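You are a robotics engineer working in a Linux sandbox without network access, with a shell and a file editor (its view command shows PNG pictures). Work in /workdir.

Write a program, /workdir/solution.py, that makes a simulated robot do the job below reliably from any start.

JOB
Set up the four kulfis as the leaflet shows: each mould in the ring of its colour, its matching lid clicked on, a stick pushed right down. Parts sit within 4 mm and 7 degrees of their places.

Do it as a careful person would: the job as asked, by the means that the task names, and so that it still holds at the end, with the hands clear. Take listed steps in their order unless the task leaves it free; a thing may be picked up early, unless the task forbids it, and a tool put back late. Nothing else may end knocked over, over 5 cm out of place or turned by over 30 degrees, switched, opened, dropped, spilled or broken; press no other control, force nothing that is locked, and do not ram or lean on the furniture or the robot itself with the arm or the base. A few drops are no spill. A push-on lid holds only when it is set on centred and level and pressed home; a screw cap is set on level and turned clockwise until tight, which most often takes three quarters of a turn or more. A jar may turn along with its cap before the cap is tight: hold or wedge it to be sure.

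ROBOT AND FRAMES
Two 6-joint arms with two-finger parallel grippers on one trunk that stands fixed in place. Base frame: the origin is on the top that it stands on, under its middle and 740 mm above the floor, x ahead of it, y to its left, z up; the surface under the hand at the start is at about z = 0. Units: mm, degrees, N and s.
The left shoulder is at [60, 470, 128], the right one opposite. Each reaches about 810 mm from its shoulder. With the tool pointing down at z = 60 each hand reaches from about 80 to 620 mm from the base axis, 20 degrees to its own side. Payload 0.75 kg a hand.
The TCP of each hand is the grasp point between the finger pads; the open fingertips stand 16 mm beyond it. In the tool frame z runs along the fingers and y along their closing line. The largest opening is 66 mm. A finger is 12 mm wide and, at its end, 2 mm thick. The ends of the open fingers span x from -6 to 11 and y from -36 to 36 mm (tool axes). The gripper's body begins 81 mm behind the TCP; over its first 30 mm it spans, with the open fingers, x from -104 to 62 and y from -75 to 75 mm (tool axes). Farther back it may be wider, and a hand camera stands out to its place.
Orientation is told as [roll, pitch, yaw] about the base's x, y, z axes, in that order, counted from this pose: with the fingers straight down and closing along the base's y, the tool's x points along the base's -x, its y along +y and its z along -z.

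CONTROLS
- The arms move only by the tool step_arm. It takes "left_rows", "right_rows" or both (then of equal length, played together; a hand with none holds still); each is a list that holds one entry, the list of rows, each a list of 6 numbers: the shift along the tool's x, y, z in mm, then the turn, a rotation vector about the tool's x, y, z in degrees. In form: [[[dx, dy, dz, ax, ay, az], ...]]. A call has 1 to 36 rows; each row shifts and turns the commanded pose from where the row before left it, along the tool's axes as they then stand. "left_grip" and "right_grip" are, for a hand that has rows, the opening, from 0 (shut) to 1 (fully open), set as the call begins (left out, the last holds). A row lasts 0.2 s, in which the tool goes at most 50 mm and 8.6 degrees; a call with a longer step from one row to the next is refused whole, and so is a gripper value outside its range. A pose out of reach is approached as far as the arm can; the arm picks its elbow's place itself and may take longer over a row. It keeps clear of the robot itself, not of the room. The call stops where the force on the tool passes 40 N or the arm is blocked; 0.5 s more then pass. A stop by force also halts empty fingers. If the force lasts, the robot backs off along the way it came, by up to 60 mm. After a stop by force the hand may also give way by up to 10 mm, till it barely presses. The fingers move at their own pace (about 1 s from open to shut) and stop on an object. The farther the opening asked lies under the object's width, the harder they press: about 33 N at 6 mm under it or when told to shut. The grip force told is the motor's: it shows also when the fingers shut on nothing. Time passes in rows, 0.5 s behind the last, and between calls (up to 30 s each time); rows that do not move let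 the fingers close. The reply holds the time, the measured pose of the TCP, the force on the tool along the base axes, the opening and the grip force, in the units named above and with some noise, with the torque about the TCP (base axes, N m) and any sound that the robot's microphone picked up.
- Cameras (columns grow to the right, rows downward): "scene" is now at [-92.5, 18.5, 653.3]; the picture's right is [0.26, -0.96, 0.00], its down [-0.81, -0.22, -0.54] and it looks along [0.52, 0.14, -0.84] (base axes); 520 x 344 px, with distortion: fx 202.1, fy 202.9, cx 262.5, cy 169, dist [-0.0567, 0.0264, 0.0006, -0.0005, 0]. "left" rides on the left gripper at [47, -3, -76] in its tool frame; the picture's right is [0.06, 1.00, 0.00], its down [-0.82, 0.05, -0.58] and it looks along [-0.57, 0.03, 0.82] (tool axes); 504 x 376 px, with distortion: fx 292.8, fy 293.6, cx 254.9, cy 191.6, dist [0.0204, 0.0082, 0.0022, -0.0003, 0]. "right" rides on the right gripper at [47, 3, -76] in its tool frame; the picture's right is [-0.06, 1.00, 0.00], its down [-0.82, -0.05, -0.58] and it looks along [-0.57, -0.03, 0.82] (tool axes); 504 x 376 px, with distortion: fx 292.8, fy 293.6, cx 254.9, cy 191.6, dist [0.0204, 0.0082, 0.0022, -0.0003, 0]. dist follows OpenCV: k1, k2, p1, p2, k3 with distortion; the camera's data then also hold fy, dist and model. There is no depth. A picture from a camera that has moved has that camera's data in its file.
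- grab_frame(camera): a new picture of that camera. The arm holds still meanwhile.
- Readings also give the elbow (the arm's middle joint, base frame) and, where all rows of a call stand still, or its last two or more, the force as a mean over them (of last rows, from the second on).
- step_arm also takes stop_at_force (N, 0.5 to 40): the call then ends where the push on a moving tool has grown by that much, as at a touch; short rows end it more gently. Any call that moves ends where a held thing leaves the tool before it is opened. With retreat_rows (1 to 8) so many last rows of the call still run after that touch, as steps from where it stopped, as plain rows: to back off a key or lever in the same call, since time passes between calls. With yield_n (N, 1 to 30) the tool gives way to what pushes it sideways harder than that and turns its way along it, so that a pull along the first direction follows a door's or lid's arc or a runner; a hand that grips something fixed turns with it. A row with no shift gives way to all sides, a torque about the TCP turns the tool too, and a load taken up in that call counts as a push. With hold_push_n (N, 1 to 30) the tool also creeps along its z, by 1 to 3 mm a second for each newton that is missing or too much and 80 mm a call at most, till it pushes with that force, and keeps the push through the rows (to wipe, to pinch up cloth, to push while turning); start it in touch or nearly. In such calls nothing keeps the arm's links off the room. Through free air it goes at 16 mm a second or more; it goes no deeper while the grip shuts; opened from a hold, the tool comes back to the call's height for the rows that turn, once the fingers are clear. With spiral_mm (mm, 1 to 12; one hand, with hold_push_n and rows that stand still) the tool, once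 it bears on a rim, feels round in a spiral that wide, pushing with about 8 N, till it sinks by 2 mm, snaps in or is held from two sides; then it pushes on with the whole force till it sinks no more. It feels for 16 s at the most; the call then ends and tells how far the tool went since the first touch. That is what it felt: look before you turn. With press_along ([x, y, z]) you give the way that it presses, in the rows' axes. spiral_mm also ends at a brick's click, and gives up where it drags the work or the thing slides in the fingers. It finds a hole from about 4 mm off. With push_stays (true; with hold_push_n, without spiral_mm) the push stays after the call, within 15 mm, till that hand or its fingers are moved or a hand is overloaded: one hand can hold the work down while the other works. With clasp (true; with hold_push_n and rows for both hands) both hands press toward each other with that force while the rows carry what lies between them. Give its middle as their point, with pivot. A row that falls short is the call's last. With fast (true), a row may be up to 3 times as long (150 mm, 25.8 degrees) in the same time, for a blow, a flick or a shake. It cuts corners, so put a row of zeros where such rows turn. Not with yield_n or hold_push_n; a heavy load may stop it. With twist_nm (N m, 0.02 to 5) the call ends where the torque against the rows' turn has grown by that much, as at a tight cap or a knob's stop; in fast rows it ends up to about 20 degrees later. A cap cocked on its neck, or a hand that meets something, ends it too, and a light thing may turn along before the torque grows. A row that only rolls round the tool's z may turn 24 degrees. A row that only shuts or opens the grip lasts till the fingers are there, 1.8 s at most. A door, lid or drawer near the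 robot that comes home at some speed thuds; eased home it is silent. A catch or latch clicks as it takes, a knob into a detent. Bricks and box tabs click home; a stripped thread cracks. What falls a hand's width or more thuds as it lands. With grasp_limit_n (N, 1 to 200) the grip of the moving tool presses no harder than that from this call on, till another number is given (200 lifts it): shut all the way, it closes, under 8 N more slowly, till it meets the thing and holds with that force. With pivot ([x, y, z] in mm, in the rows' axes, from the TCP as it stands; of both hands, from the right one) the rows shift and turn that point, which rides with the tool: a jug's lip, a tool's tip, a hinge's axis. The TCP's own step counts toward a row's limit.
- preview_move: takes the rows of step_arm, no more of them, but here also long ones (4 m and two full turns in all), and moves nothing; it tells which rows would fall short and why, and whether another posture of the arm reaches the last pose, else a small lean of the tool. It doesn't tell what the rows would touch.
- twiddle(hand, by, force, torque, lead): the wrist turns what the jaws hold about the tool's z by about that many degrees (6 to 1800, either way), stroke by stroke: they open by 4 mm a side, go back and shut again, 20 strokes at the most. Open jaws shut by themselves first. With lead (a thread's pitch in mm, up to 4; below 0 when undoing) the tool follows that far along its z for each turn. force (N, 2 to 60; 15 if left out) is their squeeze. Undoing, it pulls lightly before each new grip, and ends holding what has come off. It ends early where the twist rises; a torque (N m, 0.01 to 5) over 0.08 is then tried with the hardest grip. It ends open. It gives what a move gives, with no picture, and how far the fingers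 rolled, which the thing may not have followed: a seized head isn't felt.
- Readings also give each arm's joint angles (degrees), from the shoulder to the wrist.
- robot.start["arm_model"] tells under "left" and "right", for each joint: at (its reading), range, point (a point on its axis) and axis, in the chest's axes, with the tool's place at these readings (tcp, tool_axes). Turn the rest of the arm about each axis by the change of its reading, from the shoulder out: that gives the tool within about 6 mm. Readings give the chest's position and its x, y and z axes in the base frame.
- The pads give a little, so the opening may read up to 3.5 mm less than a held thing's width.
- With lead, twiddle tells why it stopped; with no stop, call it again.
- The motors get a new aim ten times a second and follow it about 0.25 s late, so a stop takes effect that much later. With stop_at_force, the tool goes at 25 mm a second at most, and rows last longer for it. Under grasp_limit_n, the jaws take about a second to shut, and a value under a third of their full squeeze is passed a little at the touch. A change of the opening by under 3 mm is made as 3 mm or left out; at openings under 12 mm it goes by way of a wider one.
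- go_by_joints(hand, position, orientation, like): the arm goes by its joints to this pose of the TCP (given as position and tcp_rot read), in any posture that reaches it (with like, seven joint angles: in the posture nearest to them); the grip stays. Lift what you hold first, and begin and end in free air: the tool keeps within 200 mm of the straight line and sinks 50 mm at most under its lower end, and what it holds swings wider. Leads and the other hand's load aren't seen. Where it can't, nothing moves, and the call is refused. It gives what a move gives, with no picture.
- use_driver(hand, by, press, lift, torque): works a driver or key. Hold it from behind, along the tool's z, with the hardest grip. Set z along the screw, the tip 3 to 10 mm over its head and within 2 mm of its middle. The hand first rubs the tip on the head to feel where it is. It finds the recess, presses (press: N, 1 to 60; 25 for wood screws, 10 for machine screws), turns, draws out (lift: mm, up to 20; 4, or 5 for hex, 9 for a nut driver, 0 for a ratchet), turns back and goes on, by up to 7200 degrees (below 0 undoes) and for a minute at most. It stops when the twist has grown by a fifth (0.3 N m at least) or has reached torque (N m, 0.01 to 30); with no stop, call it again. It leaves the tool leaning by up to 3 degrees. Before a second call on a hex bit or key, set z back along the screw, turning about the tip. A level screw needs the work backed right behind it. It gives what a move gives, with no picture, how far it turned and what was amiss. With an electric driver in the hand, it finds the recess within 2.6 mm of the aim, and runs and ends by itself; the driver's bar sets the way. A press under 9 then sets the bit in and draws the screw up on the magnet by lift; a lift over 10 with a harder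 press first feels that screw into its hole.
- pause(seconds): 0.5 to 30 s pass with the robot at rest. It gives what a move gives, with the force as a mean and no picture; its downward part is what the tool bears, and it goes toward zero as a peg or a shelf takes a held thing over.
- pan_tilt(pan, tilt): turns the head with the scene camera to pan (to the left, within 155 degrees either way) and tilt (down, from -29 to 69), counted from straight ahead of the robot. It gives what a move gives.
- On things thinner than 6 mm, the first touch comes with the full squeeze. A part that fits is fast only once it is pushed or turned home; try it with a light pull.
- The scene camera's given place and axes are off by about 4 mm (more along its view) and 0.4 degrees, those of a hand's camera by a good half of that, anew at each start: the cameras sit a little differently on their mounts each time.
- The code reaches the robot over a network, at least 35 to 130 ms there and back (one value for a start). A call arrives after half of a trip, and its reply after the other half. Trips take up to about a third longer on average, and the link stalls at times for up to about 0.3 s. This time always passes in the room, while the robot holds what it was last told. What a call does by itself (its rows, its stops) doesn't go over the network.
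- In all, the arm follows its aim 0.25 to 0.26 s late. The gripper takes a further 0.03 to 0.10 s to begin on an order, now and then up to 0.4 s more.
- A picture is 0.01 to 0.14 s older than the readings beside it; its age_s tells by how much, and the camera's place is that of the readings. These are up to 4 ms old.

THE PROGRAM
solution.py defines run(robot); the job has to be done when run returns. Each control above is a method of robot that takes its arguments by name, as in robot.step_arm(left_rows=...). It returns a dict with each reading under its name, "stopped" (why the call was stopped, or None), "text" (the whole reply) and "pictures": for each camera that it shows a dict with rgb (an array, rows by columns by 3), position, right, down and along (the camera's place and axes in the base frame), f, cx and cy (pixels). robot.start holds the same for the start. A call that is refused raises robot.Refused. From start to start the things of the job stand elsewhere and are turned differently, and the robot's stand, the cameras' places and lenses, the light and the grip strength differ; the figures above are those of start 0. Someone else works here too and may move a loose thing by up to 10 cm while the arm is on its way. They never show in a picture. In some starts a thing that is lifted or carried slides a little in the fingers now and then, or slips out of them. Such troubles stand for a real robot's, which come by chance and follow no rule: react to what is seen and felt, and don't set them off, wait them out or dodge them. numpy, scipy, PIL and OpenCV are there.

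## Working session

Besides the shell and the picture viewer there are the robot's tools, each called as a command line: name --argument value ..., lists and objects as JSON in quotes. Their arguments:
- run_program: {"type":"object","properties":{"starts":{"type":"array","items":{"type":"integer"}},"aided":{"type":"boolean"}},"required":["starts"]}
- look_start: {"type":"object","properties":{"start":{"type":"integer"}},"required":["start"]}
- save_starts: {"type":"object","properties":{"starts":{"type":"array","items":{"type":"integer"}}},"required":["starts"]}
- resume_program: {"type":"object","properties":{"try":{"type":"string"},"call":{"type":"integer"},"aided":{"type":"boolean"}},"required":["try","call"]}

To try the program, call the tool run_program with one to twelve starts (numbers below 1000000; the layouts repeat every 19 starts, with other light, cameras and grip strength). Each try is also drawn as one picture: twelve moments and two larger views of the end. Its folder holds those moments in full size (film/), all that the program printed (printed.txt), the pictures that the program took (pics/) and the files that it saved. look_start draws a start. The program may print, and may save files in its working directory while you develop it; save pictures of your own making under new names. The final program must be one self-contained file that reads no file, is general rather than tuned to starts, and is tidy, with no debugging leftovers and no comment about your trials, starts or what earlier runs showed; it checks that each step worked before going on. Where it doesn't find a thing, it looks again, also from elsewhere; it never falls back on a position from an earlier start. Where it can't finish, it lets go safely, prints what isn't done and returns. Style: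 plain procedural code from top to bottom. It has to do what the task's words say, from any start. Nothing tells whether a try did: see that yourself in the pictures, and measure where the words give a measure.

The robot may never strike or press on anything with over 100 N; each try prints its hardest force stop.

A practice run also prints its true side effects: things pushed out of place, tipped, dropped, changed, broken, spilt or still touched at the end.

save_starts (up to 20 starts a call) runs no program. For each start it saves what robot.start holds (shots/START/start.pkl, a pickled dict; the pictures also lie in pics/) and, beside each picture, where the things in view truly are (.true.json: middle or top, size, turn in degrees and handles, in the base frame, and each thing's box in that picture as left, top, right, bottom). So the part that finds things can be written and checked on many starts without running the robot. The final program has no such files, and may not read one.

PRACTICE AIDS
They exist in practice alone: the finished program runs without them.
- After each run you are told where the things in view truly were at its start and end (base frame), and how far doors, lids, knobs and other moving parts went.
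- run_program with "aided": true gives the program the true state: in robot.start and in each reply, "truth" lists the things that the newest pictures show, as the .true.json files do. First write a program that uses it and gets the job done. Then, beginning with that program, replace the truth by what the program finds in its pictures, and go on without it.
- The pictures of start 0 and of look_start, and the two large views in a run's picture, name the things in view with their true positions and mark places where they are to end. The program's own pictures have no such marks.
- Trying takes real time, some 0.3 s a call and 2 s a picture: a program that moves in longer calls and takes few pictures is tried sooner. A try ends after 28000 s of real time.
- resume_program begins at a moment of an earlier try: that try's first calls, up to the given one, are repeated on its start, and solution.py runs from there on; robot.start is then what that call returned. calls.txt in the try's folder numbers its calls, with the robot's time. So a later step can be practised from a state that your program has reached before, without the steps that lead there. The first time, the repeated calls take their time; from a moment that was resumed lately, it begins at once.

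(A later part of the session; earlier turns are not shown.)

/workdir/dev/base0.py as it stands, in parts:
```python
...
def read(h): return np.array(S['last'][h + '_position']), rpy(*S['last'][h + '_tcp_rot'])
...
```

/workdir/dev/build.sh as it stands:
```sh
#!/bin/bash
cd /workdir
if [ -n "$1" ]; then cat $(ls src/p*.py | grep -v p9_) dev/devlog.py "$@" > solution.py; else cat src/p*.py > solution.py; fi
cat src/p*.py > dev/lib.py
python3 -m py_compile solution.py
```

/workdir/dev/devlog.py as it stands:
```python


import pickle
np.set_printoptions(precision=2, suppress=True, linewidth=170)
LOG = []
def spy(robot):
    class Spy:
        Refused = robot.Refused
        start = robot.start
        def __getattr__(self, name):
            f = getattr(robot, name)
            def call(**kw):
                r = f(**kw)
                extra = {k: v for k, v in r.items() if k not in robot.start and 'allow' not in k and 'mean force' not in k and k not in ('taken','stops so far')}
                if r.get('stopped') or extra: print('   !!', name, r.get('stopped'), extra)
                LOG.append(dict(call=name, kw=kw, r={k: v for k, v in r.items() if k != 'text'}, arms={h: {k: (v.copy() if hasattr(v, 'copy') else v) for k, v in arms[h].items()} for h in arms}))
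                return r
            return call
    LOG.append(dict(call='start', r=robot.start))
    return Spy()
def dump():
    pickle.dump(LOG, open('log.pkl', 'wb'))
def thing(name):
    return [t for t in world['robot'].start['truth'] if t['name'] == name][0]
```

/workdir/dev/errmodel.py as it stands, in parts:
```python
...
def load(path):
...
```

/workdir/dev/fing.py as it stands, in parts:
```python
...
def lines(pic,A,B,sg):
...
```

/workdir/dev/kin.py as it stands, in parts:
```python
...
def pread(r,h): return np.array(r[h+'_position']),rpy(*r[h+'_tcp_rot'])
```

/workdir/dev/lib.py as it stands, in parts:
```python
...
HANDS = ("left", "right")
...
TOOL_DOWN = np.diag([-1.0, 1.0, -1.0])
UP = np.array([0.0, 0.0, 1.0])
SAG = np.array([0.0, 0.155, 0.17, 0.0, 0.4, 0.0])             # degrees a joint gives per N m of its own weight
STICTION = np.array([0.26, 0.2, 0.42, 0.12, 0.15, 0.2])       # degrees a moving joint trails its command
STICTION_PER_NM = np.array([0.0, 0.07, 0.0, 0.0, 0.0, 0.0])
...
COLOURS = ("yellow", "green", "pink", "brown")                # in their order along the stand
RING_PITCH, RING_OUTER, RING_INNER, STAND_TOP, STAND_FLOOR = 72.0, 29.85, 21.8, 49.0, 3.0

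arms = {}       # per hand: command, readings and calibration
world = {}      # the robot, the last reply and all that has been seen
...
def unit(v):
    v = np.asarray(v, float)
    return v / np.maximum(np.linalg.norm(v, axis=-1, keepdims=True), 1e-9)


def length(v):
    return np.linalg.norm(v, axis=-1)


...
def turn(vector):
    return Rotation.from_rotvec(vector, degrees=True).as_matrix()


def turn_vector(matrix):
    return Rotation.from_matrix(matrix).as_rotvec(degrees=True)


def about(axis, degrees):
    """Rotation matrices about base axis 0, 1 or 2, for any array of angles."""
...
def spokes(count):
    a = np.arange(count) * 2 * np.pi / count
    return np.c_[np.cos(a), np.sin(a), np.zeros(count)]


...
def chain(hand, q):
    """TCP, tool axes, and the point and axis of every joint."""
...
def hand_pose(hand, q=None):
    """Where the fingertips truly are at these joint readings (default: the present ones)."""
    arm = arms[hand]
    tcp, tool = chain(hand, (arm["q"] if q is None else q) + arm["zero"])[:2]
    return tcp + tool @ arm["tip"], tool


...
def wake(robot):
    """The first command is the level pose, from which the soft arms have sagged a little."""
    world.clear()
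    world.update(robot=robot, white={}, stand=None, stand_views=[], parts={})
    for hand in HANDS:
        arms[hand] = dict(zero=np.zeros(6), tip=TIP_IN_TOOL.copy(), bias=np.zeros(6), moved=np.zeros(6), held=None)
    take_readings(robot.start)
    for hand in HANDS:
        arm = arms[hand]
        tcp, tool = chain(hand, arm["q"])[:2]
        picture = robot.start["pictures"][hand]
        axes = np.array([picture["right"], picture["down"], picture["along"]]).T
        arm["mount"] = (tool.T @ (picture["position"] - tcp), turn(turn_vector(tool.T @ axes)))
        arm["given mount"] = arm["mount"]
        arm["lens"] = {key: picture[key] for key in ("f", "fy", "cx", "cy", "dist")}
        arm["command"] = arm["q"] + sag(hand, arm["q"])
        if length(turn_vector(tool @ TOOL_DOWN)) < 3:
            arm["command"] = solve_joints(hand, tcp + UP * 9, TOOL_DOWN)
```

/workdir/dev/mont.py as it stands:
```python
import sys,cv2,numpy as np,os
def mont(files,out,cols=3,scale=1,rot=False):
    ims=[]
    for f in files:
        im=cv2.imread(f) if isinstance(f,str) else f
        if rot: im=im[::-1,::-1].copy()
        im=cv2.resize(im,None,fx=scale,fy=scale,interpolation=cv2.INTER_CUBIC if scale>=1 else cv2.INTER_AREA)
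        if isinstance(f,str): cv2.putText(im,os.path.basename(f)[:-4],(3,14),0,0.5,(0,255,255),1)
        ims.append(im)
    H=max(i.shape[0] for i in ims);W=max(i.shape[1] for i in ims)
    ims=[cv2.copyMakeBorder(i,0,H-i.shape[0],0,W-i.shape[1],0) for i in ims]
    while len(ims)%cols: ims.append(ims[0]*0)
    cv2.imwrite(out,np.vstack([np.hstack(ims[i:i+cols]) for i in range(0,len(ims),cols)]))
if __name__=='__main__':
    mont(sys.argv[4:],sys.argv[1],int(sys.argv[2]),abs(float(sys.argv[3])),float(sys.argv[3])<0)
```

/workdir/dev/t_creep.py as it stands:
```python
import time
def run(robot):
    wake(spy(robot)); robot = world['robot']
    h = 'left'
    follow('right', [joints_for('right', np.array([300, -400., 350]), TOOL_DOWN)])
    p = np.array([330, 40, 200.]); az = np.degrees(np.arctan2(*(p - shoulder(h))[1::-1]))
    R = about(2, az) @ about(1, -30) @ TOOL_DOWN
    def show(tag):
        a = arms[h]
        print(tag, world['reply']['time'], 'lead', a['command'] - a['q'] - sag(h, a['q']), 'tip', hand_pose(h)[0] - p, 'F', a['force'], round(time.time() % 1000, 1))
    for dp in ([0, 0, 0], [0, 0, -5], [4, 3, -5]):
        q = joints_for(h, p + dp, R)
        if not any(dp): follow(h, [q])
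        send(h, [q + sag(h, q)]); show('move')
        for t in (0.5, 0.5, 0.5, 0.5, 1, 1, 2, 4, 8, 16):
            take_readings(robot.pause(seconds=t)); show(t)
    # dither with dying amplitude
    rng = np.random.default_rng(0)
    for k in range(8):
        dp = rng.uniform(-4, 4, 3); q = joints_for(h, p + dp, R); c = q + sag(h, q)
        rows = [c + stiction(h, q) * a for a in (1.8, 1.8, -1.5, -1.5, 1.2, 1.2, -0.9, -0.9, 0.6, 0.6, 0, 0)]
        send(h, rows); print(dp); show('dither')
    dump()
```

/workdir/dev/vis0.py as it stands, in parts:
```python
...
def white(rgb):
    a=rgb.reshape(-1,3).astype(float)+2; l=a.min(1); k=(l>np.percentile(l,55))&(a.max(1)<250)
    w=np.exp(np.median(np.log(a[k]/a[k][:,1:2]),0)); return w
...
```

```bash
cd /workdir && head -24 runs/007_start13/printed.txt; tail -5 runs/007_start13/calls.txt | cut -c1-200
```

```text
move 5.8 lead [ 0.03 -0.05 -0.14  0.03  0.29  0.47] tip [ 0.59 -0.21 -0.9 ] F [-0.4  0.3 -0.8] 406.6
0.5 6.8 lead [ 0.06 -0.03 -0.16 -0.06  0.3   0.63] tip [ 0.58 -0.12 -0.9 ] F [ 0.4  -0.45 -0.18] 407.3
0.5 7.9 lead [ 0.06 -0.03 -0.16 -0.06  0.3   0.63] tip [ 0.58 -0.12 -0.9 ] F [ 0.32 -0.66 -0.15] 408.1
0.5 9.0 lead [ 0.05 -0.02 -0.16 -0.05  0.28  0.61] tip [ 0.48 -0.12 -0.8 ] F [ 0.42 -0.29  0.1 ] 408.8
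0.5 10.0 lead [ 0.05 -0.02 -0.16 -0.05  0.28  0.61] tip [ 0.48 -0.12 -0.8 ] F [ 0.21 -0.44  0.2 ] 409.5
1 11.6 lead [ 0.05 -0.02 -0.16 -0.05  0.28  0.61] tip [ 0.48 -0.12 -0.8 ] F [ 0.65 -0.65 -0.18] 410.5
1 13.1 lead [ 0.03 -0.02 -0.16  0.03  0.28  0.46] tip [ 0.49 -0.11 -0.8 ] F [ 0.45 -0.39 -0.06] 411.9
2 15.7 lead [ 0.01 -0.01 -0.16  0.04  0.27  0.45] tip [ 0.39 -0.11 -0.7 ] F [ 0.17 -0.31  0.01] 413.5
4 20.2 lead [ 0.01 -0.01 -0.14  0.04  0.25  0.45] tip [ 0.39 -0.11 -0.6 ] F [ 0.38 -0.35  0.02] 416.4
8 28.8 lead [ 0.    0.01 -0.12  0.04  0.22  0.43] tip [ 0.29 -0.11 -0.4 ] F [ 0.27 -0.25  0.06] 422.0
16 45.4 lead [-0.    0.04 -0.12  0.05  0.19  0.43] tip [ 0.19 -0.01 -0.2 ] F [ 0.2  -0.24 -0.01] 432.3
move 46.1 lead [ 0.04  0.16  0.48  0.01 -0.04  0.48] tip [ 1.16 -1.03 -0.25] F [0.6 0.  1. ] 433.0
0.5 47.2 lead [0.04 0.16 0.43 0.01 0.02 0.48] tip [ 1.16 -1.03 -0.55] F [ 0.46 -0.89  1.22] 433.7
0.5 48.2 lead [-0.01  0.15  0.36  0.05  0.09  0.41] tip [ 0.86 -1.23 -0.95] F [ 0.54 -0.76  1.26] 434.4
0.5 49.3 lead [-0.02  0.17  0.29  0.05  0.14  0.41] tip [ 0.76 -1.13 -1.15] F [ 0.53 -0.7   0.81] 435.0
0.5 50.3 lead [-0.02  0.11  0.37  0.05  0.02  0.41] tip [ 0.75 -1.1  -1.36] F [ 0.71 -0.73  0.7 ] 435.7
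1 51.9 lead [-0.02  0.14  0.32  0.05  0.05  0.4 ] tip [ 0.65 -1.   -1.46] F [ 0.52 -0.53  1.2 ] 436.7
1 53.4 lead [-0.02  0.13  0.27  0.05  0.11  0.4 ] tip [ 0.65 -1.   -1.76] F [ 0.76 -0.44  0.73] 437.8
2 56.0 lead [0.01 0.11 0.25 0.03 0.04 0.45] tip [ 0.73 -0.68 -2.17] F [ 0.23 -0.36  0.74] 439.4
4 60.5 lead [0.01 0.12 0.14 0.04 0.14 0.44] tip [ 0.63 -0.58 -2.67] F [ 0.22 -0.42  0.7 ] 442.2
8 69.1 lead [-0.05  0.07  0.17  0.08  0.07  0.36] tip [ 0.22 -0.76 -3.08] F [ 0.16 -0.13  0.34] 447.4
16 85.7 lead [-0.05  0.07  0.03  0.07  0.2   0.37] tip [ 0.22 -0.66 -3.78] F [0.07 0.03 0.24] 457.4
move 86.4 lead [-0.4   0.02  0.11  0.11  0.18  0.13] tip [ 1.79  0.42 -3.78] F [ 1.6 -1.1  0.9] 458.1
0.5 87.5 lead [-0.41  0.02  0.08  0.17  0.2  -0.  ] tip [ 1.89  0.53 -3.88] F [-0.06 -1.01  0.37] 458.8
39 137.9 s step_arm
40 140.8 s step_arm
41 143.8 s step_arm
42 146.8 s step_arm
43 149.8 s step_arm
```

```bash
cd /workdir && cat > /tmp/m.py <<'E'
import sys; sys.path.insert(0,'/workdir/dev')
from lib import *
import pickle
np.set_printoptions(precision=2,suppress=True,linewidth=170)
def mount(r,h,pic):
    tool = Rotation.from_euler("xyz", r[h + "_tcp_rot"], degrees=True).as_matrix() @ TOOL_DOWN
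    A=np.array([pic["right"], pic["down"], pic["along"]]).T
    return np.r_[tool.T@(pic['position']-np.array(r[h+'_position'])),turn_vector(tool.T@A)]
for f in ('005_start13','005_start2','004_start13'):
    L=pickle.load(open(f'/workdir/runs/{f}/log.pkl','rb'))
    print(f)
    for e in [e for e in L if e['kind']=='snap' and e['cam']=='left'][:14]:
        print(mount(e['r'],'left',e['pic']),e['r']['left_finger_gap'],e['r']['left_joint angles'],e['pic']['age_s'])
E
python3 /tmp/m.py
```

```text
005_start13
[ 46.72  -3.65 -76.14 -28.13 -26.38  83.52] 66.0 [71.0, 4.5, 0.0, 97.9, -3.3, 97.4, -8.4] 0.043
[ 46.72  -3.52 -76.14 -28.08 -26.47  83.51] 50.0 [71.0, 4.5, 0.0, 97.9, -3.3, 97.4, -8.4] 0.045
[ 46.72  -3.5  -76.29 -28.03 -26.4   83.55] 33.0 [71.0, 4.5, 0.0, 97.9, -3.3, 97.4, -8.4] 0.014
[ 46.43  -3.54 -76.07 -28.05 -26.42  83.56] 16.0 [71.0, 4.5, 0.0, 97.8, -3.3, 97.4, -8.4] 0.039
[ 46.65  -3.7  -75.99 -28.06 -26.43  83.58] 0.0 [71.0, 4.5, 0.0, 97.8, -3.4, 97.4, -8.4] 0.041
[ 46.73  -3.71 -75.96 -28.07 -26.43  83.5 ] 65.8 [71.1, 4.5, 0.0, 97.8, -3.4, 97.4, -8.4] 0.022
005_start2
[ 46.91  -3.54 -76.44 -27.98 -26.45  83.7 ] 66.0 [71.1, 4.1, 0.0, 98.1, -3.5, 97.4, -8.3] 0.015
[ 46.73  -3.57 -75.93 -28.02 -26.47  83.67] 49.9 [71.1, 4.2, 0.0, 98.0, -3.5, 97.6, -8.5] 0.034
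[ 46.74  -3.42 -75.96 -27.96 -26.5   83.68] 33.1 [71.2, 4.2, 0.0, 97.9, -3.4, 97.2, -8.5] 0.031
[ 46.81  -3.44 -76.03 -27.98 -26.5   83.62] 16.1 [71.2, 4.2, 0.0, 97.9, -3.4, 97.2, -8.7] 0.037
[ 46.75  -3.32 -76.17 -27.97 -26.5   83.62] 0.0 [71.2, 4.2, 0.0, 97.9, -3.5, 97.2, -8.7] 0.02
[ 46.92  -3.32 -76.1  -27.97 -26.55  83.62] 66.0 [71.2, 4.2, 0.0, 97.9, -3.4, 97.2, -8.7] 0.018
004_start13
[ 47.46  -3.35 -76.02 -28.1  -26.47  83.57] 66.0 [47.6, 11.5, 0.0, 83.2, -2.6, 78.1, 24.3] 0.031
[ 47.36  -3.59 -76.01 -28.05 -26.42  83.51] 66.0 [55.8, 37.2, 0.0, 46.4, -15.1, 107.1, -5.0] 0.044
[ 46.39  -3.01 -75.72 -28.05 -26.38  83.56] 66.0 [37.4, 22.7, 0.0, 56.9, 2.7, 105.7, -83.0] 0.039
[ 47.29  -3.51 -75.86 -28.14 -26.36  83.56] 66.0 [43.2, 20.4, 0.0, 56.3, -4.0, 106.0, -2.5] 0.045
[ 47.3   -3.25 -76.09 -28.08 -26.42  83.52] 66.0 [55.2, 43.6, 0.0, 28.9, -10.9, 125.2, 29.2] 0.023
[ 46.67  -3.26 -76.1  -28.04 -26.4   83.5 ] 66.0 [49.6, 45.6, 0.0, 18.7, -13.2, 123.9, -66.3] 0.028
[ 46.47  -3.42 -76.26 -28.07 -26.37  83.57] 66.0 [50.3, 31.4, 0.0, 47.9, -16.9, 107.6, -47.7] 0.03
[ 47.48  -3.67 -75.96 -28.15 -26.49  83.53] 66.0 [38.4, 10.3, 0.0, 84.9, 8.8, 81.1, 4.2] 0.035
[ 46.37  -3.58 -75.64 -28.18 -26.41  83.57] 66.0 [37.0, 29.4, 0.0, 52.2, 7.7, 112.8, -70.6] 0.04
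[ 46.92  -3.48 -75.88 -28.14 -26.39  83.54] 66.0 [46.7, 38.3, 0.0, 42.9, -7.8, 112.1, -37.3] 0.03
[ 47.37  -3.27 -76.14 -28.07 -26.36  83.56] 66.0 [52.6, 49.8, 0.0, 17.6, -9.7, 123.7, 28.9] 0.033
[ 47.6   -3.31 -75.81 -28.13 -26.47  83.6 ] 66.0 [38.1, 40.7, 0.0, 44.0, 15.5, 107.8, 35.2] 0.035
[ 47.49  -3.24 -75.6  -28.13 -26.53  83.55] 66.0 [39.5, 51.0, 0.0, 19.4, 13.2, 123.3, 24.6] 0.036
[ 46.71  -3.55 -76.12 -28.08 -26.42  83.6 ] 66.0 [36.9, 4.4, 0.0, 114.7, 7.2, 41.3, -51.5] 0.018
```

```bash
cd /workdir
python3 - <<'E'
s=open('src/p1_base.py').read()
s=s.replace('''RING_PITCH, RING_OUTER, RING_INNER, STAND_TOP, STAND_FLOOR = 72.0, 29.85, 21.8, 49.0, 3.0
''','''RING_PITCH, RING_OUTER, RING_INNER = 72.0, 29.85, 21.8
STAND_HALF, STAND_TOP, STAND_FLOOR, BOARD_TOP = np.array([150.0, 40.0]), 49.0, 3.0, 9.0
RAIL_TOP = 33.0
HEIGHT = {"mould": 80.0, "lid": 21.0, "stick": 115.0}
PROFILES = {    # radius and height of each corner from foot to top, and whether the face above it is coloured
    "mould": [(0.0, 0.0, 0), (14.5, 0.0, 0), (20.0, 52.0, 1), (21.3, 64.0, 0), (23.0, 80.0, 0), (22.0, 80.0, 0)],
    "lid": [(0.0, 0.0, 1), (27.0, 0.0, 1), (27.0, 12.0, 1), (8.0, 12.0, 1), (8.0, 21.0, 1), (4.5, 21.0, 0),
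            (3.2, 15.0, 0)],
    "stick": [(0.0, 0.0, 1), (3.0, 0.0, 1), (3.0, 115.0, 1), (0.0, 115.0, 1)],
}
TINTS = {       # hue, its half width, and the least saturation, in log-ratio colour space
    "yellow": (-77.0, 15.0, 0.36), "green": (-118.0, 25.0, 0.22), "pink": (26.0, 28.0, 0.12),
    "brown": (-36.0, 28.0, 0.15), "wood": (-64.0, 17.0, 0.18),
}
''')
open('src/p1_base.py','w').write(s)
s=open('src/p2_motion.py').read()
s=s.replace('''        arm["given mount"] = arm["mount"]
        arm["lens"] = {key: picture[key] for key in ("f", "fy", "cx", "cy", "dist")}
''','''        arm["given mount"] = arm["mount"]
        arm["lens"] = {key: picture[key] for key in LENS}
''')
open('src/p2_motion.py','w').write(s)
s=open('src/p1_base.py').read()
s=s.replace('''UP = np.array([0.0, 0.0, 1.0])
''','''UP = np.array([0.0, 0.0, 1.0])
LENS = ("f", "fy", "cx", "cy", "dist")
''')
open('src/p1_base.py','w').write(s)
E
cat > src/p3_vision.py <<'E'
# ---------------------------------------------------------------- pictures

def camera_pose(hand, q):
    arm = arms[hand]
    tcp, tool = chain(hand, q + arm["zero"])[:2]
    return tcp + tool @ arm["mount"][0], tool @ arm["mount"][1]


def project(picture, points):
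    """Pixels of base-frame points; what lies behind the lens falls far outside the picture."""
    p = (points - picture["eye"]) @ picture["axes"]
    depth = np.maximum(p[..., 2], 1.0)
    x, y = p[..., 0] / depth, p[..., 1] / depth
    k1, k2, p1, p2 = picture["dist"][:4]
    r = np.minimum(x * x + y * y, 3.0)
    stretch = 1 + r * (k1 + r * k2)
    return np.stack([picture["f"] * (x * stretch + 2 * p1 * x * y + p2 * (r + 2 * x * x)) + picture["cx"],
                     picture["fy"] * (y * stretch + 2 * p2 * x * y + p1 * (r + 2 * y * y)) + picture["cy"]], -1)


def sample(image, pixels):
    """The image between its pixels; zero outside it."""
    flat = pixels.reshape(-1, 2).astype(np.float32)
    block = np.resize(flat, (len(flat) // 1000 + 1, 1000, 2))
    values = cv2.remap(image, block, None, cv2.INTER_LINEAR).reshape((-1,) + image.shape[2:])
    return values[:len(flat)].reshape(pixels.shape[:-1] + image.shape[2:])


def white_of(rgb):
    """The camera's colour cast, from the brighter half of a picture, which is table and paper."""
    pixels = rgb.reshape(-1, 3) + 2.0
    least = pixels.min(1)
    bright = pixels[(least >= np.percentile(least, 55)) & (pixels.max(1) < 250)]
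    return np.exp(np.median(np.log(bright / bright[:, 1:2]), 0)) if len(bright) else np.ones(3)


def tint_maps(rgb, white):
    level = np.log(cv2.GaussianBlur(rgb, (0, 0), 0.6) / white.astype(np.float32) + 6)
    u, v = level[..., 0] - level[..., 1], level[..., 2] - level[..., 1]
    hue, strength = np.degrees(np.arctan2(v, u)), np.hypot(u, v)
    return {name: np.clip((width - np.abs(hue - middle)) / 6, 0, 1) * np.clip(2 * strength / least - 1.5, 0, 1)
            for name, (middle, width, least) in TINTS.items()}


def open_area(picture, hand, shape):
    """1 where the picture is not hidden by the hand's own fingers."""
    area = np.ones(shape, np.float32)
    if hand in HANDS:
        tip, tool = hand_pose(hand, picture["q"])
        for finger in finger_points(picture["gap"]):
            points = tip + finger @ tool.T
            ahead = (points - picture["eye"]) @ picture["axes"][:, 2] > 8
            cv2.fillConvexPoly(area, cv2.convexHull(project(picture, points[ahead]).astype(np.int32)), 0)
    return cv2.erode(area, np.ones((5, 5)), borderValue=0)


def develop(camera, shot):
    picture = {key: shot[key] for key in LENS}
    picture.update(camera=camera, rgb=np.asarray(shot["rgb"], np.float32))
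    if camera in HANDS:
        picture.update(q=arms[camera]["q"], gap=arms[camera]["gap"])
        picture["eye"], picture["axes"] = camera_pose(camera, picture["q"])
    else:
        picture["eye"] = np.array(shot["position"], float)
        picture["axes"] = turn(turn_vector(np.array([shot["right"], shot["down"], shot["along"]]).T))
    casts = world["white"].setdefault(camera, [])
    casts.append(white_of(picture["rgb"]))
    picture["tint"] = tint_maps(picture["rgb"], np.median(casts, 0))
    picture["open"] = open_area(picture, camera, picture["rgb"].shape[:2])
    return picture


def take_picture(camera):
    return develop(camera, world["robot"].grab_frame(camera=camera)["pictures"][camera])


# ---------------------------------------------------------------- fitting outlines to pictures

def outline(kind, eye):
    """The edges of a part seen from eye, in its own frame: points, their directions, the way into the part's
    face, and whether that face is coloured against something else."""
    corners = np.array(PROFILES[kind], float)
    steps = np.diff(corners[:, :2], axis=0)
    normals = unit(steps[:, ::-1] * [1, -1])
    radial = spokes(48)
    around = np.cross(UP, radial)
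    edges = []
    for i in range(1, len(corners) - 1):
        points = radial * corners[i, 0] + UP * corners[i, 1]
        facing = [(unit(eye - points) * (radial * normals[j, 0] + UP * normals[j, 1])).sum(1) for j in (i - 1, i)]
        if normals[i - 1] @ steps[i] > 0.5 * length(steps[i]):
            continue
        for face, way, mine, other in ((i - 1, -1, *facing), (i, 1, *facing[::-1])):
            painted, other_painted = corners[face, 2], corners[face - way, 2]
            owner = (painted, way) > (other_painted, -way)
            keep = (mine > 0.12) & ((other <= 0.12) | owner)
            inward = way * unit(radial * steps[face, 0] + UP * steps[face, 1])
            coloured = painted * np.maximum(other <= 0.12, 1 - other_painted) * (corners[i, 0] > 9 or kind == "stick")
            edges.append(np.c_[points, around, inward, coloured][keep][::1 if corners[i, 0] > 9 else 2])
    for i in np.flatnonzero(steps[:, 1] > 5):
        count = int(steps[i, 1] / 3)
        r, z = (corners[i, :2] + steps[i] * (np.arange(count)[:, None] + 0.5) / count).T
        cosine = (r[0] - normals[i, 1] / normals[i, 0] * (eye[2] - z[0])) / max(length(eye[:2]), 1e-6)
        for side in (-1, 1) * bool(abs(cosine) < 0.9 and (r[0] > 9 or kind == "stick")):
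            out = about(2, np.degrees(np.arctan2(eye[1], eye[0]) + side * np.arccos(cosine)))[:, 0]
            rest = np.r_[unit(out * steps[i, 0] + UP * steps[i, 1]), -out, corners[i, 2]]
            edges.append(np.c_[r[:, None] * out + z[:, None] * UP, np.tile(rest, (count, 1))])
    return np.vstack(edges)


def edges_of(thing, picture):
    """The edges of a part or of the stand's rings in the base frame, as (colour, edges) groups."""
    foot, axes = thing["foot"], thing["axes"]
    if thing["kind"] == "stand":
        radial = spokes(48)
        groups = [(colour, np.c_[ring_offset(colour) + UP * STAND_TOP + radial * r, np.cross(UP, radial),
                                 radial * way, np.ones(48)])
                  for colour in COLOURS for r, way in ((RING_OUTER, -1), (RING_INNER, 1))]
    else:
        groups = [(thing["tint"], outline(thing["kind"], (picture["eye"] - foot) @ axes))]
    placed = [(tint, np.c_[foot + e[:, :3] @ axes.T, e[:, 3:6] @ axes.T, e[:, 6:9] @ axes.T, e[:, 9]])
              for tint, e in groups]
    return [(tint, e[e[:, 2] > thing.get("hidden below", -50)]) for tint, e in placed]


def ring_offset(colour):
    return np.array([(COLOURS.index(colour) - 1.5) * RING_PITCH, 0.0, 0.0])


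def measure_edges(picture, tint, edges, reach):
    """Look for each edge within reach pixels. For those in view: the point, how its pixel moves across the edge
    as the point moves, how far off the edge was found, and how sure that is (0 if none was found)."""
    pixels = project(picture, edges[:, :3])
    along = unit(project(picture, edges[:, :3] + edges[:, 3:6] * 0.1) - pixels)
    across = along[:, ::-1] * [1, -1]
    across *= -np.sign((across * (project(picture, edges[:, :3] + edges[:, 6:9] * 0.1) - pixels)).sum(1))[:, None]
    shown = np.all([sample(picture["open"], pixels + across * s) > 0.9 for s in (-2, 2)], 0)
    points, painted, pixels, across = edges[shown, :3], edges[shown, 9] > 0, pixels[shown], across[shown]
    offsets = np.arange(-reach - 3, reach + 3.1, 0.5)
    line = pixels[:, None] + across[:, None] * offsets[:, None]
    rgb, colour = sample(picture["rgb"], line), sample(picture["tint"][tint], line)
    contrast = length(rgb[:, 8:-4] - rgb[:, 4:-8])
    drop = np.maximum(colour[:, :-12], colour[:, 2:-10]) - np.minimum(colour[:, 12:], colour[:, 10:-2])
    free = sample(picture["open"], line[:, 6:-6]) > 0.9
    strength = np.where(painted[:, None], np.clip(drop * 2 - 0.4, 0, 1), 1) * contrast * free
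    best = (strength * (1 - 0.5 * (offsets[6:-6] / (reach + 0.5)) ** 2)).argmax(1)
    row = np.arange(len(points))
    window = rgb[row[:, None], best[:, None] + np.arange(2, 11)]
    step = window[:, -1] - window[:, 0]
    share = ((window - window[:, :1]) * step[:, None]).sum(2) / np.maximum((step * step).sum(1), 1)[:, None]
    found = offsets[6 + best] + (0.5 - np.clip(share, 0, 1)).sum(1) * 0.5
    sure = np.clip(strength[row, best] / np.where(painted, 20, 30) - 0.35, 0, 1) * np.where(painted, 1, 0.5)
    slope = np.stack([((project(picture, points + nudge * 0.1) - pixels) * across).sum(1) * 10
                      for nudge in np.eye(3)], 1)
    return points, slope, found, sure, painted


def fit(thing, pictures, spread, reaches=(9, 6, 4, 2, 2)):
    """The thing moved so that its outline lies on the edges in the pictures. spread tells how far it may shift and
    turn (3 + 3, base axes). The result tells its support (the share of its edges that were found) and covariance."""
    fitted = dict(thing, support=0.0, seen=0, covariance=np.diag(np.square(spread)))
    prior = np.diag(1 / np.square(spread))
    middle = UP * HEIGHT.get(thing["kind"], 1.5 * STAND_TOP) * 2 / 3
    for reach in reaches:
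        found = [measure_edges(picture, tint, edges, reach)
                 for picture in pictures for tint, edges in edges_of(fitted, picture)]
        points, slope, off, sure, painted = (np.concatenate(column) for column in zip(*found))
        if (sure > 0).sum() < 12:
            return dict(thing, support=0.0, seen=len(sure), covariance=np.diag(np.square(spread)))
        centre = fitted["foot"] + fitted["axes"] @ middle
        slope = np.c_[slope, np.radians(np.cross(points - centre, slope))]
        gone = np.r_[centre - thing["foot"] - thing["axes"] @ middle, turn_vector(fitted["axes"] @ thing["axes"].T)]
        change = np.zeros(6)
        for scale in np.geomspace(max(reach / 2.5, 0.6), max(reach / 8, 0.35), 5):
            weight = sure / (1 + ((off - slope @ change) / scale) ** 2) / (scale + 0.3) ** 2
            information = slope.T @ (slope * weight[:, None]) + prior
            change = np.linalg.solve(information, slope.T @ (weight * off) - prior @ gone)
        axes = turn(change[3:]) @ fitted["axes"]
        on_edge = (sure > 0.1) & (np.abs(off - slope @ change) < 1.0)
        fitted.update(foot=centre + change[:3] - axes @ middle, axes=axes, seen=len(sure),
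                      covariance=np.linalg.inv(information), support=np.average(on_edge, weights=0.5 + 0.5 * painted))
    return fitted


# ---------------------------------------------------------------- searching pictures

def pattern(kind):
    """Sample points on and around a part: place, outward normal (zero: always counts), +1 coloured or -1 not."""
    def band(radius, height, sign, normal_up=None, count=12):
        radial = spokes(count)
        normal = radial if normal_up is None else np.tile(UP * normal_up, (count, 1))
        return np.c_[radial * radius + UP * height, normal, np.full(count, sign)]

    if kind == "mould":
        return np.vstack([band(20.6, 58, 1, count=20), band(10, 78, 1, 1, 3), band(18.5, 40, -1), band(22.5, 74, -1),
                          band(31, 62, -1, 0, 6)])
    if kind == "lid":
        return np.vstack([band(22, 12, 1, 0), band(13, 12, 1, 0, 6), band(35, 8, -1, 0, 16)])
    if kind == "ring":
        return np.vstack([band(26, 0, 1, 0), band(35, 0, -1, 0, 6), band(13, 0, -1, 0, 3)])
    heights = np.linspace(32, 111, 7)
    return np.vstack([band(0, z, 1, 0, 1) for z in heights] + [band(8, z, -1, 0, 5) for z in heights[::3]]
                     + [band(0, z, -1, 0, 1) for z in (122, 125, 128, 132)])


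def match(picture, tint, samples, feet, axes):
    """For each pose, how well a colour pattern agrees with the picture (1 at best)."""
    points = feet[:, None] + samples[:, :3] @ np.swapaxes(axes, -1, -2)
    normals = samples[:, 3:6] @ np.swapaxes(axes, -1, -2)
    facing = ((picture["eye"] - points) * normals).sum(-1) >= 0.2 * length(picture["eye"] - feet)[:, None] * length(normals)
    pixels = project(picture, points)
    counts = facing * sample(picture["open"], pixels)
    colour = sample(picture["tint"][tint], pixels) * counts
    on, off = samples[:, 6] > 0, samples[:, 6] < 0
    enough = np.maximum(counts[:, on].sum(1), 0.7 * facing[:, on].sum(1) + 0.5)
    return colour[:, on].sum(1) / enough - colour[:, off].sum(1) / (counts[:, off].sum(1) + 0.5)


def table_cells(picture, tint, height, spacing, around):
    """Places on a level grid over the table that have this colour within around mm of them in the picture."""
    x, y = np.meshgrid(np.arange(70, 580, spacing), np.arange(-640, 740, spacing))
    cells = np.c_[x.ravel(), y.ravel(), np.full(x.size, height)]
    colour = (picture["tint"][tint] * picture["open"] > 0.4).astype(np.uint8)
    apart = cv2.distanceTransform(1 - colour, cv2.DIST_L2, 3)
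    pixels = project(picture, cells)
    near = sample(apart, pixels) * length(cells - picture["eye"]) / picture["f"] < around
    return cells[near & (sample(np.ones_like(apart), pixels) > 0.9)]


def best_apart(candidates, count, apart):
    """The best-scoring candidates that lie at least apart mm from each other."""
    kept = []
    for candidate in sorted(candidates, key=lambda c: -c["score"]):
        if len(kept) < count and all(length(middle_of(candidate) - middle_of(k)) > apart for k in kept):
            kept.append(candidate)
    return kept


def middle_of(thing):
    return thing["foot"] + thing["axes"][:, 2] * HEIGHT.get(thing["kind"], STAND_TOP) / 2


def search_stand(picture):
    """The stand pose whose four rings agree best with the picture."""
    best = dict(kind="stand", score=0.0)
    rings, level, yaws = pattern("ring"), np.eye(3), about(2, np.arange(0, 360, 2.0))
    for colour in COLOURS[:3]:
        cells = table_cells(picture, colour, STAND_TOP, 3, RING_OUTER)
        scores = match(picture, colour, rings, cells, level)
        found = [dict(kind="ring", foot=cells[i], axes=level, score=scores[i]) for i in np.argsort(-scores)[:300]]
        for ring in best_apart(found, 4, 15):
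            middles = ring["foot"] - yaws @ ring_offset(colour)
            total = np.mean([match(picture, c, rings, middles + yaws @ ring_offset(c), level) for c in COLOURS], 0)
            if total.max() > best["score"]:
                best.update(score=total.max(), foot=middles[total.argmax()] * [1, 1, 0], axes=yaws[total.argmax()])
    return best
E
cat > src/p4_plan.py <<'E'
# ---------------------------------------------------------------- the hand's shape

def block(near, far, spacing=14.0):
    """Points on a tapered box, given by its two ends as (z, least x, most x, least y, most y)."""
    near, far = np.array(near, float), np.array(far, float)
    points = []
    for z, x0, x1, y0, y1 in np.linspace(near, far, int(abs(far[0] - near[0]) / spacing) + 2):
        x, y = np.meshgrid(np.linspace(x0, x1, int((x1 - x0) / spacing) + 2),
                           np.linspace(y0, y1, int((y1 - y0) / spacing) + 2))
        keep = np.isin(x, (x0, x1)) | np.isin(y, (y0, y1)) | (z in (near[0], far[0]))
        points.append(np.c_[x[keep], y[keep], np.full(keep.sum(), z)])
    return np.vstack(points)


FINGER = block((0, -6, 6, 0, 2.5), (-97, -22, 22, 0, 42), 9.0)
BODY = np.vstack([block((-97, -107, 58, -40, 40), (-130, -107, 58, -40, 40), 20.0),
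                  block((-105, -35, 30, -100, 100), (-135, -35, 30, -100, 100), 20.0),
                  block((-130, -45, 45, -45, 45), (-250, -45, 45, -45, 45), 30.0)])


def finger_points(gap):
    finger = FINGER + [0, gap / 2, 0]
    return finger * [1, -1, 1], finger
E
cat > /tmp/t1.py <<'E'
import sys; sys.path.insert(0,'/workdir/dev')
from lib import *; from mont import mont
import pickle,time,json
np.set_printoptions(precision=2,suppress=True,linewidth=170)
class R: pass
ims=[]
for s in range(19):
    r=R(); r.start=pickle.load(open(f'/workdir/shots/{s}/start.pkl','rb')); wake(r)
    T=[t for t in json.load(open(f'/workdir/shots/{s}/pics/000_scene.true.json'))['things'] if t['name']=='kulfi stand'][0]
    for c in ('scene','left','right'):
        t=time.time(); p=develop(c,r.start['pictures'][c]); st=search_stand(p)
        if st['score']>0:
            f=fit(st,[p],[15,15,15,4,4,4]) if c!='scene' else st
            print(s,c,round(st['score'],2),st['foot'][:2]-T['centre'][:2],round((turn_vector(st['axes'])[2]-T['yaw']+180)%360-180),round(f.get('support',0),2),f.get('seen'),round(time.time()-t,2))
        if s<2:
            im=p['rgb'].copy(); im[...,0]+=60*(1-p['open']); ims.append(np.clip(im,0,255).astype(np.uint8)[...,::-1].copy())
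mont(ims,'/workdir/v/a.png',3,1)
E
dev/build.sh dev/t_creep.py; ls shots/0/pics; python3 /tmp/t1.py
```

```text
000_left.json
000_left.png
000_left.true.json
000_right.json
000_right.png
000_right.true.json
000_scene.json
000_scene.png
000_scene.true.json
0 scene 0.53 [8.99 5.1 ] 1 0 None 0.11
0 left 1.0 [6.26 4.27] -3 0.95 367 0.09
0 right 0.27 [4.02 9.69] 1 1.0 63 0.09
1 scene 0.83 [6.58 1.73] 0 0 None 0.1
1 left 0.72 [ -5.16 -15.88] -4 0.94 236 0.09
1 right 0.18 [  40.   -229.18] 170 0.09 323 0.09
2 scene 0.68 [4.47 2.08] 1 0 None 0.1
2 left 0.58 [ 0.82 -8.  ] 3 0.95 187 0.09
2 right 0.17 [ 178.17 -100.69] -167 0.27 198 0.09
3 scene 0.82 [ 9.02 -3.26] -1 0 None 0.11
3 left 0.75 [ 3. -8.] -3 0.94 285 0.1
3 right 0.15 [ 245.01 -178.65] -85 0.09 240 0.09
4 scene 0.57 [-1.46 -1.86] 1 0 None 0.11
4 left 0.93 [ 8.06 -0.51] -1 0.93 368 0.1
4 right 0.36 [ 14.06 -15.51] -1 0.96 107 0.09
5 scene 0.86 [5.63 3.48] 0 0 None 0.1
5 left 0.66 [12.53 -1.08] 4 0.99 212 0.09
5 right 0.39 [-20.12   6.16] 0 0.95 110 0.09
6 scene 0.71 [ 0.22 -2.64] 1 0 None 0.09
6 left 0.82 [ 7.66 -9.93] 1 0.91 275 0.09
6 right 0.36 [ -6.9  -24.21] 3 1.0 132 0.09
7 scene 0.68 [-2.76  0.88] -1 0 None 0.1
7 left 0.42 [-5.14  4.46] -5 0.95 129 0.09
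7 right 0.15 [  67.06 -140.49] 87 0.14 280 0.08
8 scene 0.76 [1.   5.47] 0 0 None 0.1
8 left 0.77 [  0.7  -26.36] -2 0.99 296 0.1
8 right 0.2 [  36.01 -186.35] 142 0.13 268 0.09
9 scene 0.51 [ 0.42 -5.14] -2 0 None 0.09
9 left 1.0 [5.73 0.42] -2 0.96 381 0.09
9 right 0.58 [ 8.73 -8.58] -2 0.98 199 0.09
10 scene 0.67 [ 8.62 -5.51] 0 0 None 0.1
10 left 0.64 [15.38  9.51] 0 0.93 240 0.09
10 right 0.14 [ 185.24 -181.2 ] -62 0.07 230 0.09
11 scene 0.87 [1.47 6.08] 1 0 None 0.09
11 left 0.71 [-6.54 11.39] -1 0.99 261 0.09
11 right 0.17 [  67.01 -297.65] 131 0.16 286 0.09
12 scene 0.73 [ 7.42 -0.86] -1 0 None 0.09
12 left 0.68 [9.1  7.01] -5 0.92 234 0.09
12 right 0.31 [ 11.88 -35.84] 3 0.93 122 0.09
13 scene 0.78 [4.99 2.65] -2 0 None 0.09
13 left 0.72 [-4.75 -8.45] 0 0.99 250 0.09
13 right 0.16 [ -37.63 -332.52] 116 0.05 354 0.09
14 scene 0.65 [-9.02 10.26] 0 0 None 0.1
14 left 0.5 [-5.93 -3.77] 0 0.98 192 0.09
14 right 0.13 [ 210.29 -100.07] 102 0.12 141 0.09
15 scene 0.75 [-0.98 -1.26] 0 0 None 0.1
15 left 0.46 [ -0.98 -13.26] 0 1.0 117 0.09
15 right 0.23 [  25.34 -304.93] -118 0.07 378 0.09
16 scene 0.73 [5.2  3.76] 1 0 None 0.11
16 left 0.58 [2.59 2.29] 1 0.98 207 0.1
16 right 0.14 [  74.71 -356.63] -155 0.11 336 0.09
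17 scene 0.78 [ 3.42 -1.14] -1 0 None 0.1
17 left 0.47 [9.42 4.86] -1 0.97 200 0.09
17 right 0.14 [  56.93 -220.71] 125 0.06 283 0.09
18 scene 0.51 [-1.09 -0.49] 0 0 None 0.1
18 left 0.73 [ 8.35 12.99] 4 0.92 260 0.09
18 right 0.15 [  89.94 -510.51] 66 0.04 384 0.09
```

View /workdir/v/a.png

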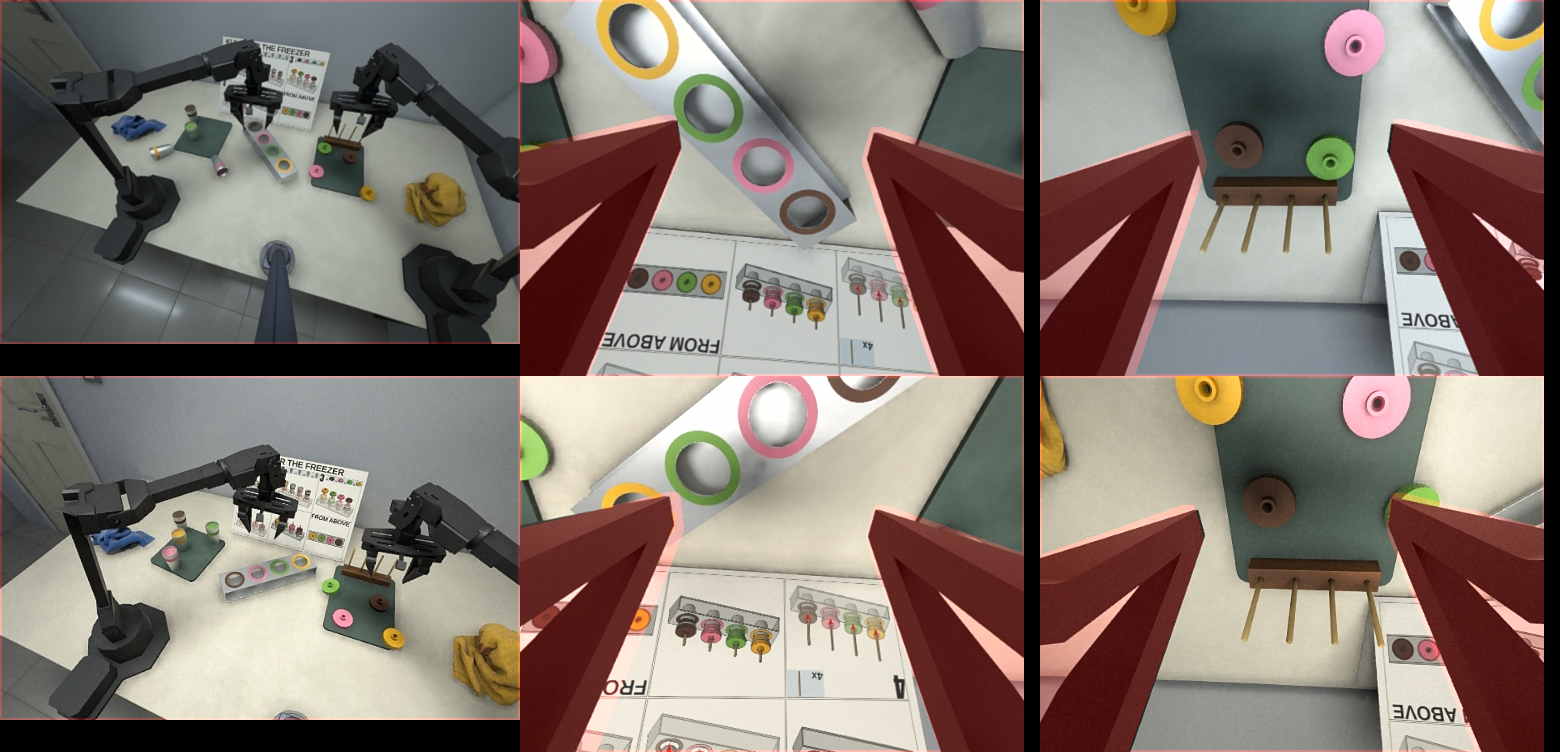

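```bash
cd /workdir && cat > /tmp/f2.py <<'E'
import sys; sys.path.insert(0,'/workdir/dev')
import io,contextlib
with contextlib.redirect_stdout(io.StringIO()):
    from fing import *
for h in ('left','right'):
  for k,sg in enumerate((-1,1)):
    P=[]
    for s in range(19):
        d=pickle.load(open(f'/workdir/shots/{s}/start.pkl','rb')); pic=d['pictures'][h]; p,R=pread(d,h); c=cam(pic)
        mp=R.T@(c['p']-p)-[3.5,0,16]; mR=R.T@c['R']
        o=lines(pic,*np.array(G[h][k],float),sg)
        if o is None: continue
        n=[mR@x for x in o[2]]
        def pt(i,z=None,y=None,x=None):
            v=np.array([x,y,z],object); j=[a is None for a in v].index(True); v[j]=0; v=v.astype(float); v[j]=-(n[i]@(v-mp))/n[i][j]; return v[j]
        P.append([pt(0,z=0,y=sg*35.5),pt(0,z=-20,y=sg*43.5),pt(1,x=5,y=sg*33),pt(1,x=-5,y=sg*33),pt(1,x=5,y=sg*35.5),pt(2,z=0,y=sg*33),pt(2,z=-20,y=sg*33)])
    print(h,sg,len(P),np.median(P,0),np.std(P,0))
E
python3 /tmp/f2.py; python3 dev/mont.py v/a.png 4 1 $(ls runs/005_start13/pics/*.png | sed -n 4,15p)
```

```text
left -1 17 [ 4.74  8.99  0.68  1.3   8.01 -5.82 -8.79] [1.42 1.19 4.16 4.39 4.61 5.08 2.93]
left 1 16 [ 4.79  8.99  1.51  1.37  8.01 -5.68 -9.17] [1.17 1.2  4.5  4.23 4.85 2.2  2.11]
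right -1 8 [ 5.32  9.54 -1.43 -1.05  4.75 -4.63 -8.2 ] [1.38 1.39 3.09 3.12 3.27 2.18 2.07]
right 1 13 [ 4.58  8.54  1.39  1.93  8.83 -5.8  -9.26] [1.19 1.47 4.57 4.58 4.87 4.83 2.75]
```

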